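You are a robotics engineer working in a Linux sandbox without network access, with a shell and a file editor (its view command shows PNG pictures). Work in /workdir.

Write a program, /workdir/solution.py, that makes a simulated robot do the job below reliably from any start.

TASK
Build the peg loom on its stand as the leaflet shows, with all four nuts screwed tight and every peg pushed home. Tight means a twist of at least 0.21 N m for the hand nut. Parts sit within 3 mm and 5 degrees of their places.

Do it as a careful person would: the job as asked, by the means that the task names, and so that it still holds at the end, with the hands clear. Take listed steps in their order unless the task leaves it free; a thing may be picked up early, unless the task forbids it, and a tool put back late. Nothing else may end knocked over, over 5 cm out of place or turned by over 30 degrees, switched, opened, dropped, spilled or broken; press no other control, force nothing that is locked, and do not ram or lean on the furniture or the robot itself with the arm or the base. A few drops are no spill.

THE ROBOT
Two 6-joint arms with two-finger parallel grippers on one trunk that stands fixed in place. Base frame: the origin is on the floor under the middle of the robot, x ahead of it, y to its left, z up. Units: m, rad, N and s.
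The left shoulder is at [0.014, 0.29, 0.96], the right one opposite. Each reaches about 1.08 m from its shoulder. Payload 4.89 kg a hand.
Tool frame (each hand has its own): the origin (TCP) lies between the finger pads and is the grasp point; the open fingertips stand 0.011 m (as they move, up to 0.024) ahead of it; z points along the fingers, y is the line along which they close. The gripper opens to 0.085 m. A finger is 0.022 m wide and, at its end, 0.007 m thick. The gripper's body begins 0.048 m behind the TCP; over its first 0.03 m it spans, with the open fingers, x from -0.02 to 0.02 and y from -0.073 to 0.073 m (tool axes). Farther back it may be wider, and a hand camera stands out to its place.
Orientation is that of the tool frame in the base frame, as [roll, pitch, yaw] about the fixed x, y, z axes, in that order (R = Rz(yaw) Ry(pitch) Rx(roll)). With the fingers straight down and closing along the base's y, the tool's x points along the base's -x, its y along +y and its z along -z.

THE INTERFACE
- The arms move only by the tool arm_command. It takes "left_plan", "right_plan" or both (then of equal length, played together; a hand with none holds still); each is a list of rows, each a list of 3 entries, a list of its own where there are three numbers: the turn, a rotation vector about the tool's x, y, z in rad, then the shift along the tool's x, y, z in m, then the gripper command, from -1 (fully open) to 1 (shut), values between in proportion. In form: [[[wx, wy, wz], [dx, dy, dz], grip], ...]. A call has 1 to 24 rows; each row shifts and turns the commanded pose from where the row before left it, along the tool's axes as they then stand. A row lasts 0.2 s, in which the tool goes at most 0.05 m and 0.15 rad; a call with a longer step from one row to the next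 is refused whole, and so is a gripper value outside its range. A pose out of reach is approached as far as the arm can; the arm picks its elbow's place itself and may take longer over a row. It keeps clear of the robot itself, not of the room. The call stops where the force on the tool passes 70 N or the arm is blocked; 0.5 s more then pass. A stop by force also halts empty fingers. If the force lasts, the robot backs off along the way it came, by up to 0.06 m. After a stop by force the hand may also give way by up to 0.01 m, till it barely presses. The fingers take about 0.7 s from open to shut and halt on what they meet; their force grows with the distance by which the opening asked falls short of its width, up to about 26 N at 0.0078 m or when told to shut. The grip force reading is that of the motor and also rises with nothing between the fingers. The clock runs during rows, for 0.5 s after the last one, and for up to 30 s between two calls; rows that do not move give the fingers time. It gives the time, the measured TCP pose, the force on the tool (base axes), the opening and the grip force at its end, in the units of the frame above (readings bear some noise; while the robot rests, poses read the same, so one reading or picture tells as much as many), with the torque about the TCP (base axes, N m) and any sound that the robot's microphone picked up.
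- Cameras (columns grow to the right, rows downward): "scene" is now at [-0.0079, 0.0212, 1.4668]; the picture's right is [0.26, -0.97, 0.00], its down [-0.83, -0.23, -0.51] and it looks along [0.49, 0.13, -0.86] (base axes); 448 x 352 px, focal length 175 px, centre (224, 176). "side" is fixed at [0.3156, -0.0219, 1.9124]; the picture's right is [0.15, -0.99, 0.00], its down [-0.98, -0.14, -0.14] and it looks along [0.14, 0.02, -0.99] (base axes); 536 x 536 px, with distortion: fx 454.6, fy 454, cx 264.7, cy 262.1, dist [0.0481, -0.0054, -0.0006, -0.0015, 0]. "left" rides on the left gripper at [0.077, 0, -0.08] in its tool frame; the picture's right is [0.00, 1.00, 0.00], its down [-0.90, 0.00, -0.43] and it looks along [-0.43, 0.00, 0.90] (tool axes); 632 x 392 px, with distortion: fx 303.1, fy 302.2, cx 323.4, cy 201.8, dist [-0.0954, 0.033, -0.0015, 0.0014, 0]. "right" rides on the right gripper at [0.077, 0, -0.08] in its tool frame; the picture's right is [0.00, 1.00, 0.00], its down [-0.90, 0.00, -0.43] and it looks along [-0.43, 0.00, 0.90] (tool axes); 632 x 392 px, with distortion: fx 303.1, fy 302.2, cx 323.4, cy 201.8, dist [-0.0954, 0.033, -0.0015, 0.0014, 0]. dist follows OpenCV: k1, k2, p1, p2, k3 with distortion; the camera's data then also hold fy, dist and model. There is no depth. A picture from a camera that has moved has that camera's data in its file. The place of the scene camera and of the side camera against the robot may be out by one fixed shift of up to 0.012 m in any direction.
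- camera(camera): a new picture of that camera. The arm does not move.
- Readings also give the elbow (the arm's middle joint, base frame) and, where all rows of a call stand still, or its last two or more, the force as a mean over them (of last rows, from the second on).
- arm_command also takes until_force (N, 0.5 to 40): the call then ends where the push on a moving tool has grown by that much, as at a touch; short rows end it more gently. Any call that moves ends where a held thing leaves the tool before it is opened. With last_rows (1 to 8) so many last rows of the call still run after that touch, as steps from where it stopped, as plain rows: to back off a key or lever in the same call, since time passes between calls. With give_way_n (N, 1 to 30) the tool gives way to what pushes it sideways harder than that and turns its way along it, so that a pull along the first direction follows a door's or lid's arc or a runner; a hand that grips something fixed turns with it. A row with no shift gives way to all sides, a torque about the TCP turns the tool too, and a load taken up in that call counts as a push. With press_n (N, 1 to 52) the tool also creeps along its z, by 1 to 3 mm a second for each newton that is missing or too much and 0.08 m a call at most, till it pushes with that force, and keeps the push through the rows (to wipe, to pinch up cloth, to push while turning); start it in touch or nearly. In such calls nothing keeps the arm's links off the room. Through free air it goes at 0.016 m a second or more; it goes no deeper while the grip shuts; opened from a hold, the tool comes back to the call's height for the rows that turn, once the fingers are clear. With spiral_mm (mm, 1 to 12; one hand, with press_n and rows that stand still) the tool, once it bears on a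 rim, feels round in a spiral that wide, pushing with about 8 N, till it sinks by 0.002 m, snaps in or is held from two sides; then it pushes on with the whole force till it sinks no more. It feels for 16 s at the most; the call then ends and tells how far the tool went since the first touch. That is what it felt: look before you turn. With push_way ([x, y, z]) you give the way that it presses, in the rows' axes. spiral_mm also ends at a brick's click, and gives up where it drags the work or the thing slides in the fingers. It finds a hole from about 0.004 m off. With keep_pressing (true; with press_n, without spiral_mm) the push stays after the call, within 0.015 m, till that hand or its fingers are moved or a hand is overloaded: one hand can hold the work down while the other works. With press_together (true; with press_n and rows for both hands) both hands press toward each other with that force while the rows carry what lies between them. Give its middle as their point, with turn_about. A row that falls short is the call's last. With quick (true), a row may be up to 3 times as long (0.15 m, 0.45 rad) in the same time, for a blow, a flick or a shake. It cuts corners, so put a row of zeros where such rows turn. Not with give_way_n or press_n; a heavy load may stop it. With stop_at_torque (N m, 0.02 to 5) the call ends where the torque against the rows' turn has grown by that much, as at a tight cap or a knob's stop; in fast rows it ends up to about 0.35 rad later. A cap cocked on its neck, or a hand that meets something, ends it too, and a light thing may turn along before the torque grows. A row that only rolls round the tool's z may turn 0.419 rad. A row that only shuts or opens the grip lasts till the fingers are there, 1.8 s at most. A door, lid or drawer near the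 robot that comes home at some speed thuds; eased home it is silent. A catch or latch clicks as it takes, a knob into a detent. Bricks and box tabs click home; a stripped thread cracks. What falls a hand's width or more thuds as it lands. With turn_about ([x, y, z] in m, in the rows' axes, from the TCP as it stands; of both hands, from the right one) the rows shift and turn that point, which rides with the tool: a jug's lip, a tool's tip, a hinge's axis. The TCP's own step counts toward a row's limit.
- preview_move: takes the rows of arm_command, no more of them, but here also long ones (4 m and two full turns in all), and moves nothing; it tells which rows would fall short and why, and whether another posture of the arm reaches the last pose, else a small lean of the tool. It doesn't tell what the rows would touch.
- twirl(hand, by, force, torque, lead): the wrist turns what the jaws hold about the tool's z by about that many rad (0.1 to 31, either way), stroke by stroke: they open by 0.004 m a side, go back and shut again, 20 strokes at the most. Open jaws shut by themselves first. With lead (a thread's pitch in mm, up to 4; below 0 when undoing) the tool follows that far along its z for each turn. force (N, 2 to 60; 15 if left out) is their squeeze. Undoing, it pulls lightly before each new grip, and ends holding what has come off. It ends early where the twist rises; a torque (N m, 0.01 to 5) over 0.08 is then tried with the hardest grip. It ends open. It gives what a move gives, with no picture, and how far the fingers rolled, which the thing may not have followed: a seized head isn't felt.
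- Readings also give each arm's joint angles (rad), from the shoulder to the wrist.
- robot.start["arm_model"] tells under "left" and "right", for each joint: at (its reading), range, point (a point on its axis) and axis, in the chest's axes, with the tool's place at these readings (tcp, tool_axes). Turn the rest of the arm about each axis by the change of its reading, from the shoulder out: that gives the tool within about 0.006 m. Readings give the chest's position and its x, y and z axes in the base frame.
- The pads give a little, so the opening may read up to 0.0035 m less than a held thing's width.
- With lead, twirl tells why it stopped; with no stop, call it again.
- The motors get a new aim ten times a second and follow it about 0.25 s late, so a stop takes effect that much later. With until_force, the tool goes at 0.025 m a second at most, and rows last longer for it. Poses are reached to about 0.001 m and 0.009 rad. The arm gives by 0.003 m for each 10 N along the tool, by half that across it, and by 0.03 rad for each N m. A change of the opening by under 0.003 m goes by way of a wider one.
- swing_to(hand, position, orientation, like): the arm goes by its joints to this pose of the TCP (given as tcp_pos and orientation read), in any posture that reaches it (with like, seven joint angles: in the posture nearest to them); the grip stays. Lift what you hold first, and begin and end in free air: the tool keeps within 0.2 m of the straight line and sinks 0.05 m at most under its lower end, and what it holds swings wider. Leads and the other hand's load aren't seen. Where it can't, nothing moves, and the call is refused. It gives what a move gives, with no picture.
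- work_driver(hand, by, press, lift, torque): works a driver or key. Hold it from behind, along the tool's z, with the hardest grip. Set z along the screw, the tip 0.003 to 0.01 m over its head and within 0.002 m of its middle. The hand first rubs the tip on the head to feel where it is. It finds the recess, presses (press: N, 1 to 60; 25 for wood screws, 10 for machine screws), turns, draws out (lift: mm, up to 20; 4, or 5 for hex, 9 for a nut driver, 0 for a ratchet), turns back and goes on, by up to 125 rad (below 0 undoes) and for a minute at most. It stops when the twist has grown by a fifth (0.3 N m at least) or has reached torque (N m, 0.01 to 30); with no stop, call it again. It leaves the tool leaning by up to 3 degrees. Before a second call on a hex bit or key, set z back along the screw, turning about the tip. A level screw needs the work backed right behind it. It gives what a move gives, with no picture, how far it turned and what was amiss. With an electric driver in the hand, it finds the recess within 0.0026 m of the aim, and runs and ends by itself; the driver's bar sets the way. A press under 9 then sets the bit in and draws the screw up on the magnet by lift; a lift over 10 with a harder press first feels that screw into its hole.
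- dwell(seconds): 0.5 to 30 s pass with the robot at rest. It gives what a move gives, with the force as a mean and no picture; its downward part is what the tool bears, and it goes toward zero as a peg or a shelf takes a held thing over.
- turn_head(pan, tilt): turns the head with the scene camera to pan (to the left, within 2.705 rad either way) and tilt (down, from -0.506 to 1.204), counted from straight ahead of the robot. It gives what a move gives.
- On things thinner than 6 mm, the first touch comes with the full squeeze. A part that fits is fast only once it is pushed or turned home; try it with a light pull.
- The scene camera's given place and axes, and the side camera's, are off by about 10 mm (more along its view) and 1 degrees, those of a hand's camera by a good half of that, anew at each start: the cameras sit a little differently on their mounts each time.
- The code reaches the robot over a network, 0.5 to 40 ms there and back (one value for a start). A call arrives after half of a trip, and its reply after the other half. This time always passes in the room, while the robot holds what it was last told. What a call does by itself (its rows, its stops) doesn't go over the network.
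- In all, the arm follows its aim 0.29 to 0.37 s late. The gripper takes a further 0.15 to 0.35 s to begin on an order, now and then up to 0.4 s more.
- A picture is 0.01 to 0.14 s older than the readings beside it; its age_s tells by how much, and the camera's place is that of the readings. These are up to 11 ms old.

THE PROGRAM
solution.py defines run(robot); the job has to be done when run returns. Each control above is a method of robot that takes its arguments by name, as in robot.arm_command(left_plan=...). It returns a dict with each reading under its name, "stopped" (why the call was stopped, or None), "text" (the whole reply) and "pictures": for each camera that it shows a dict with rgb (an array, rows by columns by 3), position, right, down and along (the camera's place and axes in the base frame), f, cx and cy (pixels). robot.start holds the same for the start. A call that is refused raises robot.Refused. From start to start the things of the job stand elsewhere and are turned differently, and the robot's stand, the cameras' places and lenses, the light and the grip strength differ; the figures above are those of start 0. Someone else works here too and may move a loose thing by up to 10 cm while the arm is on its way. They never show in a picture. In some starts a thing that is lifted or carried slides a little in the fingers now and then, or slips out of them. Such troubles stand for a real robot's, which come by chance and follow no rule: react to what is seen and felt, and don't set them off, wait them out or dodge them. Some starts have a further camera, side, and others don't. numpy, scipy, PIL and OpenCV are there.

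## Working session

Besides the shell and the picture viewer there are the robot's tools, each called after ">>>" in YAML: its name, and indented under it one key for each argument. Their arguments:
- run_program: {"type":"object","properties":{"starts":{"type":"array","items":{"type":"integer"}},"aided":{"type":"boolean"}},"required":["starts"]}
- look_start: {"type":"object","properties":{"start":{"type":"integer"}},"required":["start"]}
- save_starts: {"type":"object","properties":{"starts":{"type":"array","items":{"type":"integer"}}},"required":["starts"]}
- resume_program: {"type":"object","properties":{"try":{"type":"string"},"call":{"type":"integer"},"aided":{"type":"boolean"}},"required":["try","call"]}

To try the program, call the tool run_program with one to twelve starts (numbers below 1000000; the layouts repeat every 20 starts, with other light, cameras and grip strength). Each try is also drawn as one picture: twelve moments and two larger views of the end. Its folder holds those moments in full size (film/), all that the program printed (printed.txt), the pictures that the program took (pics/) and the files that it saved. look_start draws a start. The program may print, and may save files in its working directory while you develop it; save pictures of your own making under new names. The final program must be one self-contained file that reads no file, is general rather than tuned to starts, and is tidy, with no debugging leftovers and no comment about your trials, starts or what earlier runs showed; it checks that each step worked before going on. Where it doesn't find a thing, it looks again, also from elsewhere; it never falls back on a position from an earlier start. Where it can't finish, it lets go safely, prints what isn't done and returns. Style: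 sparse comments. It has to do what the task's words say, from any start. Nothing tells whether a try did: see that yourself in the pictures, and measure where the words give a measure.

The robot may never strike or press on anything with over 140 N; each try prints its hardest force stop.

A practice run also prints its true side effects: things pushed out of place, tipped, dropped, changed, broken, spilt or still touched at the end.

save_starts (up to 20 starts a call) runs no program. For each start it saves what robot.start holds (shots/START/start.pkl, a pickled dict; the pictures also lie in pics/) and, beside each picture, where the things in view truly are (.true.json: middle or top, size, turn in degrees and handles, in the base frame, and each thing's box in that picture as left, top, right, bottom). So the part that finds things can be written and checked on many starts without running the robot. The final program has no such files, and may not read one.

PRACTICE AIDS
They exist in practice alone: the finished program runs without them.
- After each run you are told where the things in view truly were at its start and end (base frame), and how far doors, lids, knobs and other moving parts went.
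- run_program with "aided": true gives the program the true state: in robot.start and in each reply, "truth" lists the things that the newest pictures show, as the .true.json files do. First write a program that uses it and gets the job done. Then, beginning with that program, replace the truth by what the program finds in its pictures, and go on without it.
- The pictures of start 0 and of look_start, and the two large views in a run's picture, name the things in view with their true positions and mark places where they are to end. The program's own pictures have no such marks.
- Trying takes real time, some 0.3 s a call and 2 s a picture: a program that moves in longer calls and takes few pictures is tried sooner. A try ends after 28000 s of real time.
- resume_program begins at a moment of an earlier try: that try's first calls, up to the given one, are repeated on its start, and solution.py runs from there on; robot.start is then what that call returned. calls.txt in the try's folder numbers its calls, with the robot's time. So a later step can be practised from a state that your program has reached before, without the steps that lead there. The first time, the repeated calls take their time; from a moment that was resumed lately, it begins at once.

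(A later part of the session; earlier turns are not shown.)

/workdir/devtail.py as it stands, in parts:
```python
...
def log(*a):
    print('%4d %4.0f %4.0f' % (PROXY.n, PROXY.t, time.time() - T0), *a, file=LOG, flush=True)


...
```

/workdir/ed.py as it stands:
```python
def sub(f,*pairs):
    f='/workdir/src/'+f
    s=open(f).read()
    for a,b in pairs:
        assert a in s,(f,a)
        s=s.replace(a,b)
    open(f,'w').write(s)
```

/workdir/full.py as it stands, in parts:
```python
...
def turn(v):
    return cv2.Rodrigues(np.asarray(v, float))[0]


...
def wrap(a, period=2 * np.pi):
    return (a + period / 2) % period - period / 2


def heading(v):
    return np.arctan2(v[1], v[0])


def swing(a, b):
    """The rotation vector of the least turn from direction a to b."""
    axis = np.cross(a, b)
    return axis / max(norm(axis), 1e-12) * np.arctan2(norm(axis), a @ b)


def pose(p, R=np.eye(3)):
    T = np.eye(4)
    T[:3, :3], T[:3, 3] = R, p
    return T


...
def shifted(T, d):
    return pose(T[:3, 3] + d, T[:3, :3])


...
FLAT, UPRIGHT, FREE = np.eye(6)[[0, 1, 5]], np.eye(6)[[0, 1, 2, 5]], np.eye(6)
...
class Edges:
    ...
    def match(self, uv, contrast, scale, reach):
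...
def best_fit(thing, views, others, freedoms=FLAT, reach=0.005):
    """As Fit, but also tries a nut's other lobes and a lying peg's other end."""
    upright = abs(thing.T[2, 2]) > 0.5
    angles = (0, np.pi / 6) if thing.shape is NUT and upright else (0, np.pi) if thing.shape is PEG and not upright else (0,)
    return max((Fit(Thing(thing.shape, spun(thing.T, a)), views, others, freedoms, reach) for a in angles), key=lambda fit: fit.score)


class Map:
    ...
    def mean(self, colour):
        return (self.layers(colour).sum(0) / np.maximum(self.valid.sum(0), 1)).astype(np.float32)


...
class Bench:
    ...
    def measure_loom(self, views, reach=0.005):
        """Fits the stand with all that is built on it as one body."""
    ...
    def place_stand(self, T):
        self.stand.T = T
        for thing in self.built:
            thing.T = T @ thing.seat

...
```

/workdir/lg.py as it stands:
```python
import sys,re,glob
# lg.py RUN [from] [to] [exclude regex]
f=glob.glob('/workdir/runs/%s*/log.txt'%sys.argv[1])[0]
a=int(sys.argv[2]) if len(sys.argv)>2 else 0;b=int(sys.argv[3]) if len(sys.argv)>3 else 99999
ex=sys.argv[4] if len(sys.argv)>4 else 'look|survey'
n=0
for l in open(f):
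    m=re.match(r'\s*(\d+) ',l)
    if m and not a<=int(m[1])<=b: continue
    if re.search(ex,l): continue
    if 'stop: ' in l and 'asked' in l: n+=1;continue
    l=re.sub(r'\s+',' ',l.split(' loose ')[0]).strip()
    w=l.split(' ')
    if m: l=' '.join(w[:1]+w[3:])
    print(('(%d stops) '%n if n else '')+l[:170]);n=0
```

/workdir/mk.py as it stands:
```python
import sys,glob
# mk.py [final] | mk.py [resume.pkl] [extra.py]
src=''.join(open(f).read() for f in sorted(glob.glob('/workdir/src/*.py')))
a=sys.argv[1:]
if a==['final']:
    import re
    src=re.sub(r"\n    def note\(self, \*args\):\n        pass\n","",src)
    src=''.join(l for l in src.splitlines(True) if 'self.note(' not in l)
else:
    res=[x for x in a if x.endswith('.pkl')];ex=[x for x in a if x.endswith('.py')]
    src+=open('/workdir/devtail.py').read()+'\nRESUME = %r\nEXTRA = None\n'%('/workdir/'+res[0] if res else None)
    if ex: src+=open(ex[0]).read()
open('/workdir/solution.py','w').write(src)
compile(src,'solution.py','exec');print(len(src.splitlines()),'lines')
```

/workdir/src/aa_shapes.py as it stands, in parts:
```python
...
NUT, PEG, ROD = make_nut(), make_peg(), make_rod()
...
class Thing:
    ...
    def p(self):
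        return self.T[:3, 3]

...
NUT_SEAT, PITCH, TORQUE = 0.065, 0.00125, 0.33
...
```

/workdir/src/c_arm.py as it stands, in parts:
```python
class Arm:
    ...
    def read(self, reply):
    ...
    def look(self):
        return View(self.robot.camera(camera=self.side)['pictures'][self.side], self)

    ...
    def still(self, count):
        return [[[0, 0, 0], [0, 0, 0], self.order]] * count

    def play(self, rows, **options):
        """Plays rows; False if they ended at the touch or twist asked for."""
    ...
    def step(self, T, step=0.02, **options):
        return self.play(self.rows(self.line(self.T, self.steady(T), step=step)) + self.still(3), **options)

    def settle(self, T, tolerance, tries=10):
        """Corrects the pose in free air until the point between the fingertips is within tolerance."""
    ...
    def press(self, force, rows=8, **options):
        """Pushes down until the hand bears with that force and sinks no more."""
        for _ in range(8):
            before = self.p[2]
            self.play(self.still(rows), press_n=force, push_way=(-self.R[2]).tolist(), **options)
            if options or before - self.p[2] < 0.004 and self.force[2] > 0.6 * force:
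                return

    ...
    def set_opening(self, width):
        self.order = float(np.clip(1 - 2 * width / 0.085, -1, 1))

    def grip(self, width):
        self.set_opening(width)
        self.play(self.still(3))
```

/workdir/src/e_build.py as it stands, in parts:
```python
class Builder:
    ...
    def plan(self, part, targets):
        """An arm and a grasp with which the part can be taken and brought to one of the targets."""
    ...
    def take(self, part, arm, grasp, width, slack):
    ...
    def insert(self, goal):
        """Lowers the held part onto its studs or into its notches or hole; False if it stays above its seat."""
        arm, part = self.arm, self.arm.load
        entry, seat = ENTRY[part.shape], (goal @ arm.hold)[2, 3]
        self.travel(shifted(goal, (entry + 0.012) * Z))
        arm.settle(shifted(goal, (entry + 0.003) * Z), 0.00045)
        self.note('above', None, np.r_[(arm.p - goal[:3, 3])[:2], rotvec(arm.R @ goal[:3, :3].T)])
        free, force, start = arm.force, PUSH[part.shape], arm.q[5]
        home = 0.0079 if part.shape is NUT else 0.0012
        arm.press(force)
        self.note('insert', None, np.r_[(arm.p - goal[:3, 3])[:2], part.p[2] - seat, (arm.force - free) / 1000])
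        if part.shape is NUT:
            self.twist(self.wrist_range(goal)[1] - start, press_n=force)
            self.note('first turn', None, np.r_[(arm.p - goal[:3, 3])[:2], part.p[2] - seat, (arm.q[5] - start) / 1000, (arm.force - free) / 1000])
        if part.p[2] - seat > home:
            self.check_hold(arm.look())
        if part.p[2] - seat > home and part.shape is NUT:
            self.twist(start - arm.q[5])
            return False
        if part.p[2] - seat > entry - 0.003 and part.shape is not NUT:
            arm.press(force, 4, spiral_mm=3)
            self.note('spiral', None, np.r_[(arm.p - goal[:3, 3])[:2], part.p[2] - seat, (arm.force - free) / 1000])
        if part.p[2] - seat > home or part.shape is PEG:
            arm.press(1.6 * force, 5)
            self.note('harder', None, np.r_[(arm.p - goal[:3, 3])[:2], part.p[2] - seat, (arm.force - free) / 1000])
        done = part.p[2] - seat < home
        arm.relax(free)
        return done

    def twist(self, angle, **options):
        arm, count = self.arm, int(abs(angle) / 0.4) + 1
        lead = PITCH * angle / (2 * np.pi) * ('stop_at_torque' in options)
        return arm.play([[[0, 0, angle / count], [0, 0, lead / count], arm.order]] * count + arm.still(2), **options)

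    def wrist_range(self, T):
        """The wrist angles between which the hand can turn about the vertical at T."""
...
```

View /workdir/start0/pics/000_left.png

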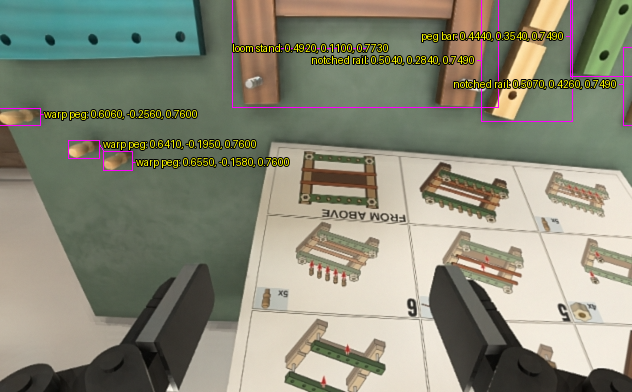

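```bash
cd /workdir && python lg.py 030_start0 250 900 'look|survey|hold|guide|above' | cut -c1-130 | head -150
```

```text
(1 stops) 250 stroke 1 [-0.38 0.42 -6.9 0. 0.11 -0.1 -0.5 0.7 -0.7 ]
(1 stops) 251 stroke 1 [-0.48 0.32 -6.9 0. 0.18 -0.12 0.9 0.4 -0.5 ]
252 stroke 0 [-0.78 0.82 -6.9 0. 0.09 0.25 -0.9 0.5 1.4 ]
253 stroke 0 [-1.08 0.92 -6.9 0. 0.08 0.35 2.1 0.8 -0.5 ]
254 stroke 0 [-1.28 1.02 -6.9 0. 0.01 0.23 -1.5 0. 0.7 ]
255 stroke 0 [-1.28 1.12 -6.9 0. 0.11 0.44 -0.8 -0.4 0.3 ]
256 stroke 0 [-0.88 0.42 -6.9 0. 0.01 0.22 0. 0.6 -0.5 ]
257 stroke 0 [-0.88 0.32 -7. 0. 0.11 0.56 -0.4 -0.1 1. ]
258 stroke 0 [-0.68 0.32 -7. 0. 0.01 0.46 -0.4 0.5 0.1 ]
259 stroke 0 [-0.58 0.42 -7. 0. 0.01 0.46 -1.4 0. 1.8 ]
265 loom w0.69 q0.78 m0.88 n444 [-1.07 1.09 -6.29]
265 seated q0.91 m0.90 n67 [ 0.53 -0.67 0. ]
265 install nut [ 82. -100.] built 5
266 take left nut at [ 352.16 -102.04 748.57] slack 0.014
277 loom w0.52 q0.66 m0.84 n605 [ 0.36 -0.27 -1.69]
284 insert [ 0.6 -0.96 7.71 0.2 -1.6 4.8 ]
285 first turn [ 1.4 -0.06 6.81 4.61 1.9 0.7 4.6 ]
293 loom w0.67 q0.78 m0.82 n778 [-0.45 0.02 1.29]
293 seated q0.85 m0.90 n66 [ 0.69 -0.63 0. ]
293 tighten
293 take left nut at [571.2 11.34 811.17] slack 0.014
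308 stroke 0 [-0.58 -0.09 0.1 5.52 5.41 0.03 1.4 -2.3 2. ]
315 stroke 0 [-0.28 -0.19 -1.7 4.45 5.4 0.03 -1.6 -0.1 1.7 ]
321 stroke 0 [ 0.22 -0.09 -2.3 3.37 5.42 0.02 -3.9 2.1 2.7 ]
330 stroke 0 [ 0.12 -0.39 -5.3 2.3 5.4 -0.01 0.4 0.2 -0.9 ]
334 stroke 0 [ 0.72 -0.29 -6.6 1.22 5.4 0. 2.9 -2.4 -0.7 ]
342 stroke 0 [-1.88 -0.59 -6.7 0.15 5.41 0.03 -4.8 0.1 1.9 ]
(1 stops) 348 stroke 1 [ 0.12 0.31 -7.2 0. 0.9 0. 0.1 0.2 0.5 ]
(1 stops) 349 stroke 1 [ 0.02 0.31 -7.2 0. 0.22 -0.09 1.3 -0.4 -0.9 ]
(1 stops) 350 stroke 1 [ 0.02 0.21 -7.2 0. 0.01 -0.16 0.1 0.7 0.8 ]
351 stroke 0 [ 0.22 -0.09 -7.2 0. 0.13 0.2 -4.5 0.4 2.7 ]
352 stroke 0 [ 0.32 0.01 -7.2 0. 0.14 0.32 -0.3 0.4 -0.8 ]
353 stroke 0 [-0.08 -0.09 -7.2 0. 0.01 0.37 -1.2 0.6 -0.3 ]
354 stroke 0 [-0.38 0.01 -7.2 0. 0.01 0.27 0.8 -1.3 -0.3 ]
355 stroke 0 [-0.58 0.01 -7.2 0. 0.07 0.31 -1. -0.6 -0.6 ]
356 stroke 0 [-0.78 -0.19 -7.1 0. 0.03 0.16 1.1 -2.4 -0.6 ]
357 stroke 0 [-1.28 -0.29 -6.4 0. 0.14 0.3 1.1 -1.5 -0.8 ]
358 stroke 0 [-0.78 -0.19 -7.1 0. 0.04 0.26 -1.7 -0.3 -0.9 ]
359 stroke 0 [ 0.22 0.11 -7. 0. 0.07 0.13 -0.4 -0.4 -1.1 ]
360 stroke 0 [ 0.52 0.11 -6.5 0. 0.15 -0.02 1.2 -1.7 -0.6 ]
361 stroke 0 [ 0.62 -0.39 -6.2 0. 0.15 0.34 -0.3 -1.3 -1.6 ]
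366 ! tighten the nut does not get tight
366 PRINT trying again: the nut does not get tight
366 recover
367 search
376 update
376 loom w0.62 q0.82 m0.91 n534 [ -2.1 2. -42.88]
376 tighten
376 take left nut at [564.04 10.55 804.57] slack 0.014
(1 stops) 384 stroke 1 [-0.25 -0.03 -0.1 0. 0.02 -0.31 -0.8 0.7 -0.6 ]
385 stroke 0 [-0.55 -0.13 -0.1 0. 0. 0.13 -4. -0.1 1.7 ]
386 stroke 0 [-0.45 -0.33 -0.1 0. 0.15 0.23 -2.5 0. 0. ]
387 stroke 0 [-0.15 0.37 -0.1 0. 0.11 0.08 -0.1 0.3 -0.1 ]
388 stroke 0 [-0.15 0.37 -0.1 0. 0.14 0.45 -1.8 0.1 -0.6 ]
389 stroke 0 [-0.45 0.27 -0.1 0. 0.01 0.33 -1.2 -0.5 0. ]
390 stroke 0 [-0.65 0.27 -0.1 0. 0.01 0.35 -1.2 1.6 -0.4 ]
399 loom w0.63 q0.87 m0.49 n617 [ -0.16 0.14 -13.75]
399 seated q0.88 m0.90 n67 [-0.1 -0.62 0. ]
399 install nut [-82. 100.] built 6
400 take left nut at [327.79 -42.84 748.57] slack 0.014
414 loom w0.66 q0.80 m0.83 n521 [-0.53 -0.75 5.71]
419 insert [-0.33 -0.21 7.53 -0.5 0. 4.1 ]
420 first turn [-0.43 -0.01 6.63 4.4 -2.5 0.5 2.9 ]
426 loom w0.64 q0.83 m0.69 n672 [-0.91 0.52 5.39]
426 seated q0.88 m0.90 n67 [1.1 0.18 0. ]
426 tighten
426 take left nut at [408.9 217.96 811.17] slack 0.014
442 stroke 0 [ 0.44 0.89 -0.7 5.53 5.4 0.03 0.8 -1.2 -2.3 ]
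449 stroke 0 [-0.86 -0.41 -1.8 4.45 5.41 0.02 0. 2.2 0.1 ]
453 stroke 0 [-0.76 -0.21 -3.9 3.38 5.39 0.04 0.7 -1.2 -0.9 ]
458 stroke 0 [ 0.04 0.19 -4.1 2.3 5.4 0.01 1.5 3.4 1.9 ]
467 stroke 0 [ 0.84 0.89 -5.6 1.23 5.4 -0.01 -1.6 1.1 -0.6 ]
472 stroke 0 [-0.16 -0.31 -5.5 0.15 5.4 0.03 -3.7 2.6 3.5 ]
(1 stops) 478 stroke 1 [-1.16 -0.21 -5.6 0. 1.12 -0.36 -0.9 -0.3 0. ]
479 stroke 0 [-1.36 -0.31 -5.6 0. -0.01 0.09 -0.5 0.2 -1. ]
(1 stops) 480 stroke 1 [-0.96 -0.11 -5.6 0. 0.03 -0.35 0. 0.9 -0.4 ]
481 stroke 0 [-1.56 -0.21 -5.6 0. -0.01 0.05 1.8 -0.8 0.7 ]
(1 stops) 482 stroke 1 [-1.16 -0.11 -5.6 0. 0.02 -0.36 0.6 0.6 0.2 ]
483 stroke 0 [-1.16 0.09 -5.7 0. -0. -0.01 0.2 0. 0.1 ]
(1 stops) 484 stroke 1 [-1.06 0.09 -5.7 0. 0.02 -0.41 -0.6 0.2 -0.9 ]
485 stroke 0 [-1.36 0.09 -5.7 0. -0.01 0.01 -2.8 0.6 1.9 ]
(1 stops) 486 stroke 1 [-1.26 -0.01 -5.7 0. 0.02 -0.36 0.6 -0.1 0.6 ]
487 stroke 0 [-1.76 -0.01 -5.7 0. -0.01 0.13 -5.3 1.4 5.1 ]
488 stroke 0 [-1.36 0.29 -5.7 0. 0.14 0.35 1.1 -0.3 0. ]
489 stroke 0 [-1.46 0.49 -5.7 0. 0.01 0.2 2.3 -0.3 -0.3 ]
490 stroke 0 [-1.56 0.49 -5.7 0. 0.15 0.3 0.7 -0.2 1.9 ]
491 stroke 0 [-1.86 0.39 -5.7 0. 0.03 0.25 -2.1 0.9 1. ]
492 stroke 0 [-1.86 -0.01 -5.9 0. 0.09 0.15 -1.4 0.5 -0.7 ]
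493 stroke 0 [-1.36 0.39 -5.9 0. 0.15 0.02 -1.4 1.1 -0.2 ]
494 stroke 0 [-1.16 -0.01 -5.8 0. 0.14 0.41 0.5 2.7 -0.4 ]
495 stroke 0 [-0.96 -0.51 -5.9 0. 0.01 0.38 -3.3 3.6 4.2 ]
496 stroke 0 [-1.06 -0.51 -5.9 0. 0.01 0.29 -0.3 -0.4 0. ]
502 loom w0.39 q0.75 m0.89 n735 [ -1.22 -0. -28.58]
502 seated q0.91 m0.89 n65 [ 0.57 -0.31 0. ]
502 install nut [ -82. -100.] built 7
504 take left nut at [ 299.25 -126.86 748.57] slack 0.014
515 loom w0.54 q0.73 m0.83 n605 [ 0.14 0.03 -2.8 ]
519 insert [-0.32 -0.19 7.38 -1.2 1.4 2.4 ]
520 first turn [-0.12 -0.59 6.18 4.8 -0.9 0.2 2.4 ]
527 loom w0.54 q0.71 m0.83 n677 [-0.49 -0.52 -3.65]
527 seated q0.64 m0.90 n67 [ 0.41 -0.1 0. ]
527 tighten
529 take left nut at [393.89 20.5 811.17] slack 0.014
542 stroke 0 [-0.82 -0.37 -1.2 5.52 5.4 0.01 -3.8 -1.5 0.8 ]
548 stroke 0 [-0.72 0.13 -2.1 4.45 5.41 0.04 -6.6 -1.4 3.2 ]
555 stroke 0 [ 0.68 -0.77 -3.8 3.38 5.39 0.01 -1.9 -0.5 3.7 ]
563 stroke 0 [-1.32 0.23 -4.7 2.3 5.4 0.02 -2.3 -3.1 3. ]
571 stroke 0 [-0.22 0.03 -5.8 1.23 5.41 0.01 -1.6 -0.2 6.7 ]
577 stroke 0 [ 0.58 0.03 -6.3 0.15 5.39 0.04 0.4 2.9 2.7 ]
(1 stops) 586 stroke 1 [-0.32 0.73 -6.6 0.01 0.74 -0.1 -0.4 -1.4 0.2 ]
(1 stops) 587 stroke 1 [-0.32 0.63 -6.6 0. 0.19 -0.11 -1.2 -0.6 2.1 ]
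588 stroke 0 [-0.62 0.83 -6.6 0. 0.11 0.24 -1.8 0.4 1. ]
589 stroke 0 [-0.92 0.43 -6.6 0. 0.1 0.31 -4.2 3.1 2.8 ]
590 stroke 0 [-1.22 0.63 -6.6 0. 0.02 0.22 -3.2 1.9 0.9 ]
591 stroke 0 [-1.12 0.63 -6.6 0. 0.11 0.23 -1.1 -0.3 0.3 ]
592 stroke 0 [-1.32 0.53 -6.6 0. 0.11 0.38 -5.1 0.9 0.5 ]
593 stroke 0 [-1.02 0.33 -6.6 0. 0.01 0.42 -4.6 2.9 1.1 ]
594 stroke 0 [-0.92 -0.07 -6.7 0. 0.01 0.31 -0.2 2.5 0.3 ]
600 loom w0.59 q0.81 m0.94 n487 [-0.92 -0.41 0.16]
600 seated q0.91 m0.90 n66 [-0.24 -0.05 0. ]
600 install rod [26. 0.] built 8
601 take left rod at [345.18 165.79 757.57] slack 0.014
612 loom w0.57 q0.52 m0.92 n546 [-0.4 0.26 0.81]
612 ! install the stand is not where it was
612 PRINT trying again: the stand is not where it was
612 recover
613 set_down
(1 stops) 621 search
627 update
627 loom w0.70 q0.87 m0.80 n594 [-0.17 0.32 1.29]
627 install rod [26. 0.] built 8
628 take left rod at [300.39 162.27 757.57] slack 0.014
637 loom w0.69 q0.77 m0.88 n615 [ 0.26 -0.09 0.54]
643 insert [ 0.25 -0.17 -0.59 -2.2 1.9 5.9 ]
651 loom w0.75 q0.87 m0.92 n699 [0.04 0.01 0.57]
651 seated q0.87 m0.50 n181 [-0.3 -0.91 0. ]
651 install rod [-26. 0.] built 9
651 take left rod at [481.78 337.48 745.57] slack 0.014
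662 loom w0.71 q0.81 m0.98 n618 [ 0.02 0.41 -1.28]
666 insert [ 0.19 -0.08 0.68 -1. 1.5 7.2 ]
672 loom w0.70 q0.80 m0.98 n710 [-0.18 -0.34 0.76]
672 seated q0.88 m0.50 n180 [-0.17 0.56 0. ]
672 install peg [ 82. -62.] built 10
672 take left peg at [ 654.86 -158.38 759.07] slack 0.014
686 loom w0.75 q0.80 m0.98 n735 [-0.21 0.1 -1.17]
692 insert [ 0.09 -0.02 0.4 2.2 2.7 6.8 ]
693 harder [ 0.19 -0.02 0.4 -1.5 4. 14.8 ]
697 PULL [-1.2 -1.5 -0.4] [-0.11 0.58 3.1 ]
698 PULL [-1.2 0.9 0.5] [-0.01 0.58 5.2 ]
707 loom w0.77 q0.84 m0.98 n764 [ 0.23 -0.06 0.96]
```

```bash
cd /workdir && grep -E "install|tighten|PRINT|update" runs/030_start5/log.txt | cut -c1-70; sed -n '/ 406 .*install/,/ 491 .*install/p' runs/030_start5/log.txt | cut -c1-60 | head -40; sed -n '/ 716 .*install/,/ 745 .*install/p' runs/030_start5/log.txt | cut -c1-120; grep -l twirl runs/*/calls.txt
```

```text
  54  104  106 update 
  54  104  143 install rail [  0. 100.] built 0 loose ba ba ra ra ro r
  96  210  231  ! install the rail does not go in
  96  210  231 PRINT trying again: the rail does not go in
 109  237  253 update 
 109  237  254 install rail [  0. 100.] built 0 loose ba ba ra ra ro r
 132  282  291 install rail [   0. -100.] built 1 loose ba ba ra ro ro
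 159  328  331 install bar [82.  0.] built 2 loose ba ba ro ro nu nu n
 193  386  392  ! install the bar does not go in
 193  386  392 PRINT trying again: the bar does not go in
 207  416  418 update 
 207  416  418 install bar [82.  0.] built 2 loose ba ba ro ro nu nu n
 244  482  484  ! install the bar does not go in
 244  482  484 PRINT trying again: the bar does not go in
 258  513  507 update 
 258  513  507 install bar [82.  0.] built 2 loose ba ba ro ro nu nu n
 295  580  570 install bar [-82.   0.] built 3 loose ba ro ro nu nu nu
 318  622  609 install nut [ 82. 100.] built 4 loose ro ro nu nu nu nu
 346  674  661 tighten 
 406  800  830 install nut [  82. -100.] built 5 loose ro ro nu nu nu 
 432  847  884 tighten 
 491  970 1114 install nut [-82. 100.] built 6 loose ro ro nu nu pe pe
 514 1012 1180 tighten 
 581 1147 1461 install nut [ -82. -100.] built 7 loose ro ro nu pe pe 
 605 1189 1525 tighten 
 667 1314 1754 install rod [26.  0.] built 8 loose ro ro pe pe pe pe p
 692 1356 1816 install rod [-26.   0.] built 9 loose ro pe pe pe pe pe
 716 1394 1872 install peg [ 82. -62.] built 10 loose pe pe pe pe pe p
 745 1444 1961 install peg [ 82. -31.] built 11 loose pe pe pe pe pe p
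 769 1484 2025 install peg [82.  0.] built 12 loose pe pe pe pe pe pe 
 406  800  830 install nut [  82. -100.] built 5 loose ro ro
 407  800  830 take left nut at [ 355.   -148.66  748.28] sl
 409  805  833    look left 65
 418  822  847    look left 66
 418  822  847    hold q0.70 m0.94 n86 [-0.01 -0.01 -1.12  0
 418  822  847    loom w0.50 q0.65 m0.78 n390 [-0.86 -0.54  
 418  822  847    guide q0.74 m0.50 n18 [ 0.15 -0.45  0.47]
 422  829  856    above  [0.3  0.2  2.45 5.65 2.69]
 423  832  860    insert  [-0.5  -0.4   8.22 -0.4  -3.2   4.
 424  836  870    first turn  [-1.6  -0.7   7.22  5.2  -3.5 
 432  847  883    look left 67
 432  847  884    loom w0.57 q0.73 m0.78 n818 [-0.81  1.26 -
 432  847  884    seated q0.81 m0.90 n71 [-0.04 -1.08  0.  ]
 432  847  884 tighten 
 432  847  884 take left nut at [556.8  114.73 810.88] slack
 434  850  887    look left 68
 441  862  897    stroke 0  [ 0.3   0.19 -0.1   6.56  0.2   
 445  874  909    stroke 0  [ 0.1   0.19 -0.9   5.49  5.4   
 450  886  929    stroke 0  [-0.3  -0.11 -1.7   4.41  5.41  
 456  900  947    stroke 0  [ 0.1  -0.31 -3.4   3.33  5.4   
 460  912 1001    stroke 0  [ 0.7  -0.31 -4.3   2.26  5.4   
 466  926 1032    stroke 0  [ 0.    0.29 -5.4   1.19  5.4   
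 471  939 1059    stop: stopped in row 16 (left hand): the t
 471  939 1059    stroke 1  [-0.6  -0.51 -6.7   0.11  5.39 -
 476  950 1071    stop: stopped in row 2 (left hand): the to
 476  950 1071    stroke 1  [ 0.1  -0.21 -6.1   0.09  0.09 -
 477  951 1074    stroke 0  [-0.2  -0.31 -6.1   0.09  0.01  
 478  952 1078    stroke 0  [-0.6  -0.51 -6.2   0.08  0.06  
 479  953 1080    stroke 0  [-0.8  -0.81 -6.2   0.08  0.01  
 480  955 1084    stroke 0  [-1.1  -1.01 -6.3   0.08  0.01  
 481  956 1087    stroke 0  [-1.   -0.61 -6.3   0.05  0.14  
 482  957 1090    stroke 0  [-1.   -0.51 -6.3   0.05  0.01  
 483  959 1094    stroke 0  [-0.6  -0.41 -6.3   0.04  0.01  
 491  970 1114    look left 69
 491  970 1114    loom w0.50 q0.61 m0.61 n592 [  1.06   0.39
 491  970 1114    seated q0.84 m0.90 n69 [0.05 0.03 0.  ]
 491  970 1114 install nut [-82. 100.] built 6 loose ro ro n
 716 1394 1872 install peg [ 82. -62.] built 10 loose pe pe pe pe pe pe pe pe pe pe 
 716 1394 1873 take left peg at [526.05  60.23 758.78] slack 0.014
 718 1398 1877    look left 87
 726 1412 1895    look left 88
 726 1412 1895    hold q0.52 m0.50 n41 [ 0.    0.   -0.72  0.  ]
 726 1412 1895    loom w0.53 q0.81 m0.52 n708 [-1.07 -0.01  0.22]
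 726 1412 1895    guide q0.84 m0.94 n100 [ 0.48  0.79 -3.41]
 728 1415 1900    above  [-0.43 -0.2   2.04  0.08 -1.1 ]
 730 1420 1911    insert  [-0.13 -0.4   0.42 -2.9  -0.9   8.6 ]
 731 1422 1916    harder  [-0.03 -0.4   0.42 -3.7   0.6  14.1 ]
 734 1426 1927 PULL [ 0.5  0.5 -0.3] [-0.43  0.1   2.52]
 735 1428 1930 PULL [ 2.6 -1.7 -1.1] [-0.53  0.3   4.42]
 745 1444 1961    look left 89
 745 1444 1961    loom w0.52 q0.84 m0.49 n848 [ 0.08 -0.2  -1.51]
 745 1444 1961    seated q0.68 m0.50 n36 [0.21 1.4  0.  ]
 745 1444 1961 install peg [ 82. -31.] built 11 loose pe pe pe pe pe pe pe pe pe 
runs/008_start0/calls.txt
runs/009_start0/calls.txt
runs/010_start0/calls.txt
runs/011_start0/calls.txt
runs/012_start0/calls.txt
runs/014_start0/calls.txt
runs/015_start0/calls.txt
runs/016_start0/calls.txt
runs/017_start0/calls.txt
runs/031_start2/calls.txt
```

```bash
cd /workdir && python - <<'E'
from ed import sub
sub('e_build.py',
("""        home = 0.0079 if part.shape is NUT else 0.0012
        arm.press(force)
""","""        home = 0.0079 if part.shape is NUT else 0.0025 if part.shape is PEG else 0.0035
        arm.press(force)
"""),
("""            self.twist(self.wrist_range(goal)[1] - start, press_n=force)
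""","""            touch = part.p[2] - seat
            self.twist(self.wrist_range(goal)[1] - start, press_n=force)
            home = max(home, touch - 0.0005)
"""))
E
cat > x3.py <<'E'


def tighten(self, nut):
    b = self
    k = sum(t.shape is NUT for t in b.bench.built)
    way = self.plan(nut, [(0, nut.T)])
    self.take(nut, *way)
    arm, free, bench = self.arm, self.free, self.bench
    z_seat = arm.p[2] - 0.0066
    low, high = self.wrist_range(arm.T)
    side = arm.side

    def probe(n=4):
        t = []
        for i in range(n):
            r = PROXY.arm_command(**{side + '_plan': arm.still(1)})
            arm.read(r)
            t.append(arm.torque[2])
        return np.mean(t), np.std(t)

    def series(tag, step, count, n=3, **options):
        out = []
        for i in range(count):
            arm.play([[[0, 0, step], [0, 0, 0], arm.order]] + arm.still(2), **options)
            first = arm.torque[2]
            m, s = probe(n)
            out.append((arm.q[5], (first + n * m) / (n + 1), s, 1000 * arm.width))
        out = np.array(out)
        log(tag, 'q %.2f..%.2f' % (out[0, 0], out[-1, 0]), 'T', ' '.join('%d' % round(100 * t) for t in out[:, 1]), '| sd %.2f' % out[:, 2].mean(), '| w', ' '.join('%.1f' % w for w in out[::2, 3]))

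    def see(tag, align=None, q=None):
        arm.load = None
        arm.grip(0.044)
        T = arm.T
        arm.step(shifted(T, 0.08 * Z))
        v = arm.look()
        bench.measure_loom([v], 0.008)
        nut.T = pose([*(bench.stand.T @ nut.seat)[:2, 3], bench.table + 0.065])
        f = best_fit(nut, [v], [], FLAT, 0.003)
        rel = wrap(heading(bench.stand.T[:3, 0]) - heading(f.T[:3, 0]), np.pi / 3)
        log(tag, 'SEE stand %.3f nut rel %.3f q%.2f' % (heading(bench.stand.T[:3, 0]), rel, f.quality))
        if q is not None:
            b.twist(q - arm.q[5])
        R = turn(swing(arm.R[:, 2], -Z)) @ arm.R
        if align is not None:
            R = turn(wrap(heading(f.T[:3, 0]) + align - heading(R[:, 1]), np.pi / 3) * Z) @ R
        G = pose([*f.p[:2], z_seat], R)
        arm.step(shifted(G, 0.02 * Z))
        arm.settle(G, 0.0005)
        log('   grip angle to lobe %.2f' % wrap(heading(f.T[:3, 0]) - heading(arm.R[:, 1]), np.pi / 3))

    def twirl(**k):
        t0 = PROXY.t
        r = PROXY.twirl(hand=side, **k)
        arm.read(r)
        arm.set_opening(0.044)
        log('twirl', k, 'took %.0f' % (PROXY.t - t0), 'z %.1f' % (1000 * (arm.p[2] - z_seat)), 'q %.2f' % arm.q[5], [l for l in r['text'].split('\n') if not re.match('left_|right_|chest|head|time_s', l)], {x: r[x] for x in r if not re.match('left_|right_|chest|head|time_s|text|pictures|truth', x)})

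    def run_down(stop):
        goal, height = pose([*nut.p[:2], arm.p[2]]), nut.seat[2, 3]
        while nut.seat[2, 3] > NUT_SEAT + stop + 1e-5:
            if arm.q[5] > high - 0.05:
                arm.grip(self.width + 0.011)
                self.twist(low - arm.q[5])
                arm.settle(pose(goal[:3, 3] + (nut.seat[2, 3] - height) * Z, turn(swing(arm.R[:, 2], -Z)) @ arm.R), 0.0007, 3)
                arm.grip(0)
            start = arm.q[5]
            ok = self.twist(min(high - start, (nut.seat[2, 3] - NUT_SEAT - stop) / PITCH * 2 * np.pi + 0.02), stop_at_torque=0.12)
            nut.seat = shifted(nut.seat, -PITCH * (arm.q[5] - start) / (2 * np.pi) * Z)
            log('  stroke %.2f w %.1f left %.2f' % (arm.q[5] - start, 1000 * arm.width, 1000 * (nut.seat[2, 3] - NUT_SEAT)), ok)
            if not ok and nut.seat[2, 3] < NUT_SEAT + 0.0006:
                break

    if k == 1:
        run_down(0.0002)
        see('near', np.pi / 6, -1.5)
        arm.grip(0)
        series('flats', 0.1, 26, 2)
        r = PROXY.dwell(seconds=1.0)
        log('dwell', [l for l in r['text'].split('\n') if side in l])
        see('after', np.pi / 6)
        arm.grip(0)
        series('undo', -0.04, 10)
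        see('undone', 0, -1.5)
        arm.grip(0)
        series('peaks', 0.08, 18)
        see('after')
    elif k == 2:
        twirl(by=31, lead=1.25, torque=0.3)
        twirl(by=12, lead=1.25, torque=0.3)
        see('twirl.3', np.pi / 6)
        twirl(by=3, lead=1.25, torque=0.3)
        see('twirl.3 again', np.pi / 6)
        twirl(by=3, lead=1.25, torque=0.45)
        see('twirl.45', np.pi / 6)
        arm.grip(0)
        series('undo', -0.04, 10)
        see('undone')
    elif k == 3:
        run_down(0.0002)
        see('near', np.pi / 6, -1.5)
        arm.grip(0)
        series('pressed', 0.12, 20, 1, press_n=10)
        see('after', np.pi / 6)
        arm.grip(0)
        series('undo', -0.04, 10)
        see('undone')
    else:
        twirl(by=31, lead=1.25, torque=0.25)
        twirl(by=12, lead=1.25, torque=0.25)
        see('twirl.25', np.pi / 6)
        arm.grip(0)
        series('more', 0.04, 12)
        see('after')
        raise SystemExit
    arm.step(shifted(arm.T, 0.05 * Z))
    nut.seat = pose([*nut.seat[:2, 3], NUT_SEAT])
    bench.place_stand(bench.stand.T)
    return True


Builder.tighten = tighten
E
python mk.py x3.py
```

```text
1603 lines
```

>>> run_program:
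  starts: [0,2]

```text
start 0: the program ran to its end; ended at 1613 s after 857 calls; force stops 0; side effects: none; picture: runs/032_start0/film.png
truly, at the start (base frame, m): loom stand middle [0.492, 0.11, 0.773], turned -90.0 degrees; notched rail middle [0.504, 0.284, 0.749], turned 168.0 degrees; peg bar middle [0.444, 0.354, 0.749], turned -2.0 degrees; lease rod middle [0.301, 0.163, 0.758], turned -89.0 degrees; warp peg middle [0.302, -0.248, 0.76], turned -75.0 degrees; warp peg middle [0.655, -0.158, 0.76], turned -60.0 degrees; warp peg middle [0.378, -0.239, 0.76], turned -24.0 degrees; warp peg middle [0.275, -0.198, 0.76], turned -45.0 degrees; warp peg middle [0.421, -0.181, 0.76], turned 166.0 degrees; notched rail middle [0.507, 0.426, 0.749], turned 2.0 degrees; peg bar middle [0.452, 0.495, 0.749], turned 10.0 degrees; lease rod middle [0.345, 0.164, 0.758], turned -89.0 degrees; warp peg middle [0.641, -0.195, 0.76], turned 171.0 degrees; warp peg middle [0.606, -0.256, 0.76], turned -65.0 degrees; warp peg middle [0.436, -0.255, 0.76], turned -75.0 degrees; warp peg middle [0.373, -0.16, 0.76], turned 7.0 degrees
truly, at the end (base frame, m): loom stand middle [0.484, 0.113, 0.773], turned -94.0 degrees; notched rail middle [0.49, 0.212, 0.769], turned 177.0 degrees; peg bar middle [0.565, 0.107, 0.787], turned -93.0 degrees; lease rod middle [0.301, 0.163, 0.758], turned -89.0 degrees; warp peg middle [0.302, -0.248, 0.76], turned -75.0 degrees; warp peg middle [0.655, -0.158, 0.76], turned -60.0 degrees; warp peg middle [0.378, -0.239, 0.76], turned -24.0 degrees; warp peg middle [0.275, -0.198, 0.76], turned -45.0 degrees; warp peg middle [0.421, -0.181, 0.76], turned 166.0 degrees; notched rail middle [0.478, 0.013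, 0.769], turned -4.0 degrees; peg bar middle [0.403, 0.118, 0.787], turned -93.0 degrees; lease rod middle [0.345, 0.164, 0.758], turned -89.0 degrees; warp peg middle [0.641, -0.195, 0.76], turned 171.0 degrees; warp peg middle [0.606, -0.256, 0.76], turned -65.0 degrees; warp peg middle [0.436, -0.255, 0.76], turned -75.0 degrees; warp peg middle [0.373, -0.16, 0.76], turned 7.0 degrees
trying again: stopped in row 15 (left hand): the held thing left the tool; the commanded pose is now the measured one
CRASH  build
    self.persist(shape, self.tighten, self.bench.built[-1])
    ~~~~~~~~~~~~^^^^^^^^^^^^^^^^^^^^^^^^^^^^^^^^^^^^^^^^^^^
  File "solution.py", line 1318, in persist
    if action(*arguments):
       ~~~~~~^^^^^^^^^^^^
  File "solution.py", line 1596, in tighten
    raise SystemExit
SystemExit

start 2: the program ran to its end; ended at 1608 s after 879 calls; force stops 0; side effects: none; picture: runs/032_start2/film.png
truly, at the start (base frame, m): loom stand middle [0.479, 0.205, 0.773], turned -178.0 degrees; notched rail middle [0.431, 0.357, 0.749], turned -176.0 degrees; peg bar middle [0.402, 0.408, 0.749], turned 0.0 degrees; lease rod middle [0.244, 0.151, 0.758], turned -107.0 degrees; warp peg middle [0.595, -0.186, 0.76], turned 149.0 degrees; warp peg middle [0.339, -0.136, 0.76], turned -21.0 degrees; warp peg middle [0.293, -0.137, 0.76], turned 166.0 degrees; warp peg middle [0.365, -0.078, 0.76], turned 9.0 degrees; warp peg middle [0.549, -0.026, 0.76], turned -148.0 degrees; notched rail middle [0.337, 0.472, 0.749], turned 0.0 degrees; peg bar middle [0.4, 0.536, 0.749], turned -9.0 degrees; lease rod middle [0.286, 0.138, 0.758], turned -107.0 degrees; warp peg middle [0.319, -0.085, 0.76], turned -137.0 degrees; warp peg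 middle [0.355, -0.225, 0.76], turned -111.0 degrees; warp peg middle [0.383, -0.143, 0.76], turned 135.0 degrees; warp peg middle [0.241, -0.085, 0.76], turned -58.0 degrees
truly, at the end (base frame, m): loom stand middle [0.46, 0.178, 0.773], turned 166.0 degrees; notched rail middle [0.363, 0.201, 0.769], turned 76.0 degrees; peg bar middle [0.479, 0.258, 0.787], turned -14.0 degrees; lease rod middle [0.244, 0.151, 0.758], turned -107.0 degrees; warp peg middle [0.595, -0.186, 0.76], turned 149.0 degrees; warp peg middle [0.339, -0.136, 0.76], turned -21.0 degrees; warp peg middle [0.293, -0.137, 0.76], turned 166.0 degrees; warp peg middle [0.365, -0.078, 0.76], turned 9.0 degrees; warp peg middle [0.549, -0.026, 0.76], turned -148.0 degrees; notched rail middle [0.557, 0.153, 0.769], turned -104.0 degrees; peg bar middle [0.441, 0.099, 0.787], turned -14.0 degrees; lease rod middle [0.286, 0.138, 0.758], turned -107.0 degrees; warp peg middle [0.319, -0.085, 0.76], turned -137.0 degrees; warp peg middle [0.355, -0.225, 0.76], turned -111.0 degrees; warp peg middle [0.383, -0.143, 0.76], turned 135.0 degrees; warp peg middle [0.241, -0.085, 0.76], turned -58.0 degrees
trying again: the bar was not caught squarely
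trying again: the nut does not go in
CRASH  build
    self.persist(shape, self.tighten, self.bench.built[-1])
    ~~~~~~~~~~~~^^^^^^^^^^^^^^^^^^^^^^^^^^^^^^^^^^^^^^^^^^^
  File "solution.py", line 1318, in persist
    if action(*arguments):
       ~~~~~~^^^^^^^^^^^^
  File "solution.py", line 1596, in tighten
    raise SystemExit
SystemExit
```

```bash
cd /workdir; for r in 032_start0 032_start2; do echo == $r; grep -E "SEE|twirl|flats|undo|peaks|pressed|more|dwell|grip angle|PRINT|sound|install nut|left 0|left -" runs/$r/log.txt | cut -c1-420 | sed -E 's/ loose .*//; s/\{.stopped.*//; s/  +/ /g'; done
```

```text
== 032_start0
 159 352 572 install nut [ 82. 100.] built 4
 226 496 797 stroke 5.16 w 31.8 left 0.20 True
 229 500 804 near SEE stand 0.002 nut rel -0.074 q0.85
 238 516 816 grip angle to lobe -0.52
 317 596 1032 flats q -1.16..1.33 T 1 2 0 2 2 2 0 2 4 3 0 5 8 10 9 0 0 12 24 25 24 20 14 1 27 25 | sd 0.02 | w 32.0 32.0 32.0 32.0 32.0 32.0 32.0 31.5 30.8 31.3 31.9 31.6 31.2
 318 598 1036 dwell ['left_tcp_pos: [0.5739, 0.2098, 0.8233]', 'left_orientation: [-3.138, 0.001, 1.67]', 'left_contact_force: [-0.4, 0.0, 0.7]', 'left_mean force: [-0.75, 0.31, 1.02]', 'left_ft_torque: [0.06, -0.24, 0.05]', 'left_width: 0.0314', 'left_grasp_force: 25.0', 'left_joint angles: [0.143, 0.41, 0.0, 1.97, 2.377, 1.569, -1.328]', 'left_elbow: [0.2275, 0.3906, 1.3518]']
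 321 602 1043 after SEE stand -0.015 nut rel -0.460 q0.88
 326 610 1051 grip angle to lobe 0.52
 367 652 1157 undo q 1.47..1.11 T -15 -18 0 -8 -2 -2 -13 -22 -15 -9 | sd 0.05 | w 32.0 32.0 31.4 31.4 30.8
 370 656 1164 undone SEE stand -0.008 nut rel 0.470 q0.89
 373 663 1170 grip angle to lobe 0.00
 446 735 1346 peaks q -1.15..0.21 T 6 14 17 29 27 29 22 20 15 6 14 29 23 20 21 13 1 7 | sd 0.04 | w 32.1 30.9 30.9 32.0 32.0 31.4 31.6 32.0 31.8
 449 740 1352 after SEE stand -0.059 nut rel -0.405 q0.91
 452 745 1356 grip angle to lobe 0.18
 453 747 1358 install nut [ 82. -100.] built 5
 490 875 1518 twirl {'by': 31, 'lead': 1.25, 'torque': 0.3} took 65 z 4.6 q 2.68 ['fingers rolled: 15.708', 'strokes: 6'] 
 491 929 1581 twirl {'by': 12, 'lead': 1.25, 'torque': 0.3} took 54 z 2.1 q 2.10 ['fingers rolled: 12.008', 'strokes: 5'] 
 494 933 1586 twirl.3 SEE stand -0.061 nut rel 0.284 q0.80
 500 943 1593 grip angle to lobe -0.52
 501 968 1632 twirl {'by': 3, 'lead': 1.25, 'torque': 0.3} took 25 z -0.7 q 1.84 ['fingers rolled: 3.002', 'strokes: 3'] 
 504 972 1636 twirl.3 again SEE stand -0.067 nut rel 0.165 q0.84
 508 979 1641 grip angle to lobe 0.52
 509 1004 1675 twirl {'by': 3, 'lead': 1.25, 'torque': 0.45} took 26 z -1.9 q 2.34 ['fingers rolled: 2.339', 'strokes: 3', 'stopped: the twist at the wrist rose to the torque asked for'] 
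 512 1008 1679 twirl.45 SEE stand -0.062 nut rel -0.115 q0.86
 515 1014 1683 grip angle to lobe 0.52
 556 1055 1777 undo q 2.58..2.21 T -3 -5 -4 -5 1 1 -13 -11 -10 -8 | sd 0.06 | w 32.0 31.6 31.6 30.8 30.8
 559 1059 1783 undone SEE stand -0.071 nut rel -0.254 q0.82
 561 1063 1786 grip angle to lobe 0.26
 562 1065 1787 install nut [-82. 100.] built 6
 626 1204 1974 stroke 5.21 w 31.7 left 0.20 True
 629 1207 1979 near SEE stand -0.066 nut rel 0.385 q0.82
 633 1216 1985 grip angle to lobe 0.52
 674 1260 2075 pressed q -1.71..0.57 T 3 2 4 4 6 6 8 13 11 8 18 32 42 18 21 22 22 53 36 26 | sd 0.00 | w 31.9 31.9 31.9 31.9 31.5 30.7 31.3 32.1 31.0 31.6
 677 1265 2082 after SEE stand -0.069 nut rel -0.386 q0.91
 681 1272 2087 grip angle to lobe 0.52
 722 1312 2154 undo q 0.51..0.15 T -8 -14 2 12 9 11 6 -12 -15 -27 | sd 0.09 | w 32.2 31.5 31.3 31.0 31.4
 725 1316 2158 undone SEE stand -0.063 nut rel -0.448 q0.91
 729 1323 2162 grip angle to lobe 0.19
 730 1324 2163 install nut [ -82. -100.] built 7
 743 1345 2184 PRINT trying again: stopped in row 15 (left hand): the held thing left the tool; the commanded pose is now the measured one
 753 1360 2207 install nut [ -82. -100.] built 7
 796 1495 2392 twirl {'by': 31, 'lead': 1.25, 'torque': 0.25} took 65 z 4.4 q 2.61 ['fingers rolled: 15.533', 'strokes: 6'] 
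 797 1548 2491 twirl {'by': 12, 'lead': 1.25, 'torque': 0.25} took 53 z 2.6 q 2.05 ['fingers rolled: 12.008', 'strokes: 5'] 
 800 1551 2497 twirl.25 SEE stand -0.063 nut rel -0.291 q0.84
 802 1556 2500 grip angle to lobe 0.52
 851 1604 2644 more q 2.33..2.78 T 2 3 1 4 2 5 4 2 2 2 2 2 | sd 0.02 | w 32.0 32.0 32.0 32.0 32.0 32.0
 854 1608 2650 after SEE stand -0.058 nut rel 0.182 q0.77
 857 1613 2655 grip angle to lobe -0.51
== 032_start2
 115 258 424 PRINT trying again: the bar was not caught squarely
 174 356 578 install nut [ 82. 100.] built 4
 236 482 791 stroke 4.22 w 30.9 left 0.20 True
 239 486 797 near SEE stand 1.616 nut rel 0.214 q0.87
 244 495 805 grip angle to lobe -0.52
 323 570 1005 flats q -1.32..1.18 T 2 3 4 2 4 5 7 14 8 4 21 12 3 14 22 25 0 12 25 25 22 20 26 18 12 4 | sd 0.03 | w 32.0 32.0 32.0 32.0 31.5 30.9 31.4 31.9 31.5 30.6 31.2 31.4 31.4
 324 572 1009 dwell ['left_tcp_pos: [0.3748, 0.2799, 0.8229]', 'left_orientation: [-3.135, -0.004, 1.944]', 'left_contact_force: [0.5, -0.9, -0.5]', 'left_mean force: [0.2, 0.08, 0.08]', 'left_ft_torque: [0.04, 0.04, -0.03]', 'left_width: 0.0312', 'left_grasp_force: 23.7', 'left_joint angles: [0.019, -0.017, 0.0, 2.541, 2.515, 1.571, -1.178]', 'left_elbow: [0.0517, 0.4147, 1.3847]']
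 327 576 1019 after SEE stand 1.616 nut rel 0.359 q0.43
 330 584 1026 grip angle to lobe -0.52
 371 622 1138 undo q 0.78..0.41 T 8 -6 -20 -20 -15 -20 -14 -12 -16 2 | sd 0.07 | w 30.9 30.5 31.0 31.0 31.0
 374 625 1146 undone SEE stand 1.408 nut rel 0.067 q0.89
 378 635 1155 grip angle to lobe -0.00
 451 702 1319 peaks q -1.82..-0.45 T 8 4 16 22 18 22 19 23 17 8 2 -5 22 24 19 5 14 3 | sd 0.05 | w 32.2 31.4 31.2 31.7 32.0 31.8 30.8 31.7 32.4
 454 706 1325 after SEE stand 1.339 nut rel 0.256 q0.90
 459 714 1333 grip angle to lobe 0.13
 460 716 1334 install nut [ 82. -100.] built 5
 498 847 1505 twirl {'by': 31, 'lead': 1.25, 'torque': 0.3} took 64 z 4.6 q 2.60 ['fingers rolled: 15.533', 'strokes: 6'] 
 499 899 1573 twirl {'by': 12, 'lead': 1.25, 'torque': 0.3} took 52 z 3.4 q 2.05 ['fingers rolled: 12.008', 'strokes: 5'] 
 502 902 1578 twirl.3 SEE stand 1.338 nut rel 0.076 q0.83
 504 906 1581 grip angle to lobe 0.52
 505 931 1614 twirl {'by': 3, 'lead': 1.25, 'torque': 0.3} took 25 z 0.2 q 1.63 ['fingers rolled: 3.002', 'strokes: 3'] 
 508 935 1618 twirl.3 again SEE stand 1.340 nut rel -0.060 q0.85
 512 941 1623 grip angle to lobe 0.52
 513 975 1676 twirl {'by': 3, 'lead': 1.25, 'torque': 0.45} took 34 z 1.2 q 1.47 ['fingers rolled: 2.182', 'strokes: 4', 'stopped: the twist at the wrist rose to the torque asked for'] 
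 516 978 1680 twirl.45 SEE stand 1.337 nut rel 0.498 q0.85
 519 984 1683 grip angle to lobe 0.52
 560 1021 1764 undo q 1.12..0.76 T -7 -6 -6 -3 3 -5 -12 -15 -12 -18 | sd 0.05 | w 32.2 31.6 31.3 30.9 30.9
 563 1025 1769 undone SEE stand 1.345 nut rel 0.389 q0.80
 567 1031 1774 grip angle to lobe 0.24
 568 1033 1775 install nut [-82. 100.] built 6
 637 1166 1961 stroke 5.17 w 30.8 left 0.20 True
 640 1170 1966 near SEE stand 1.345 nut rel 0.343 q0.75
 644 1178 1972 grip angle to lobe -0.52
 685 1220 2062 pressed q -1.35..0.93 T 3 2 2 2 2 5 6 10 6 1 26 24 22 13 10 23 45 36 24 16 | sd 0.00 | w 32.2 32.2 32.2 32.2 31.5 31.0 31.6 31.7 31.4 32.1
 688 1224 2067 after SEE stand 1.340 nut rel -0.511 q0.89
 691 1229 2071 grip angle to lobe 0.52
 732 1266 2136 undo q 0.77..0.42 T -9 -2 -4 -3 3 -2 -14 -17 -11 -16 | sd 0.10 | w 31.9 31.8 31.1 30.7 31.2
 735 1270 2141 undone SEE stand 1.325 nut rel 0.423 q0.87
 741 1279 2146 grip angle to lobe 0.22
 742 1281 2147 install nut [ -82. -100.] built 7
 771 1340 2233 PRINT trying again: the nut does not go in
 784 1371 2274 install nut [ -82. -100.] built 7
 817 1493 2450 twirl {'by': 31, 'lead': 1.25, 'torque': 0.25} took 64 z 5.2 q 2.57 ['fingers rolled: 15.533', 'strokes: 6'] 
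 818 1546 2541 twirl {'by': 12, 'lead': 1.25, 'torque': 0.25} took 53 z 3.8 q 2.00 ['fingers rolled: 12.008', 'strokes: 5'] 
 821 1549 2546 twirl.25 SEE stand 1.327 nut rel -0.472 q0.88
 824 1555 2551 grip angle to lobe -0.52
 873 1599 2687 more q 2.03..2.48 T 1 4 1 0 -4 3 4 4 1 2 0 0 | sd 0.02 | w 32.1 32.1 32.1 32.1 32.1 32.1
 876 1603 2693 after SEE stand 1.328 nut rel 0.010 q0.89
 879 1608 2698 grip angle to lobe -0.52
```

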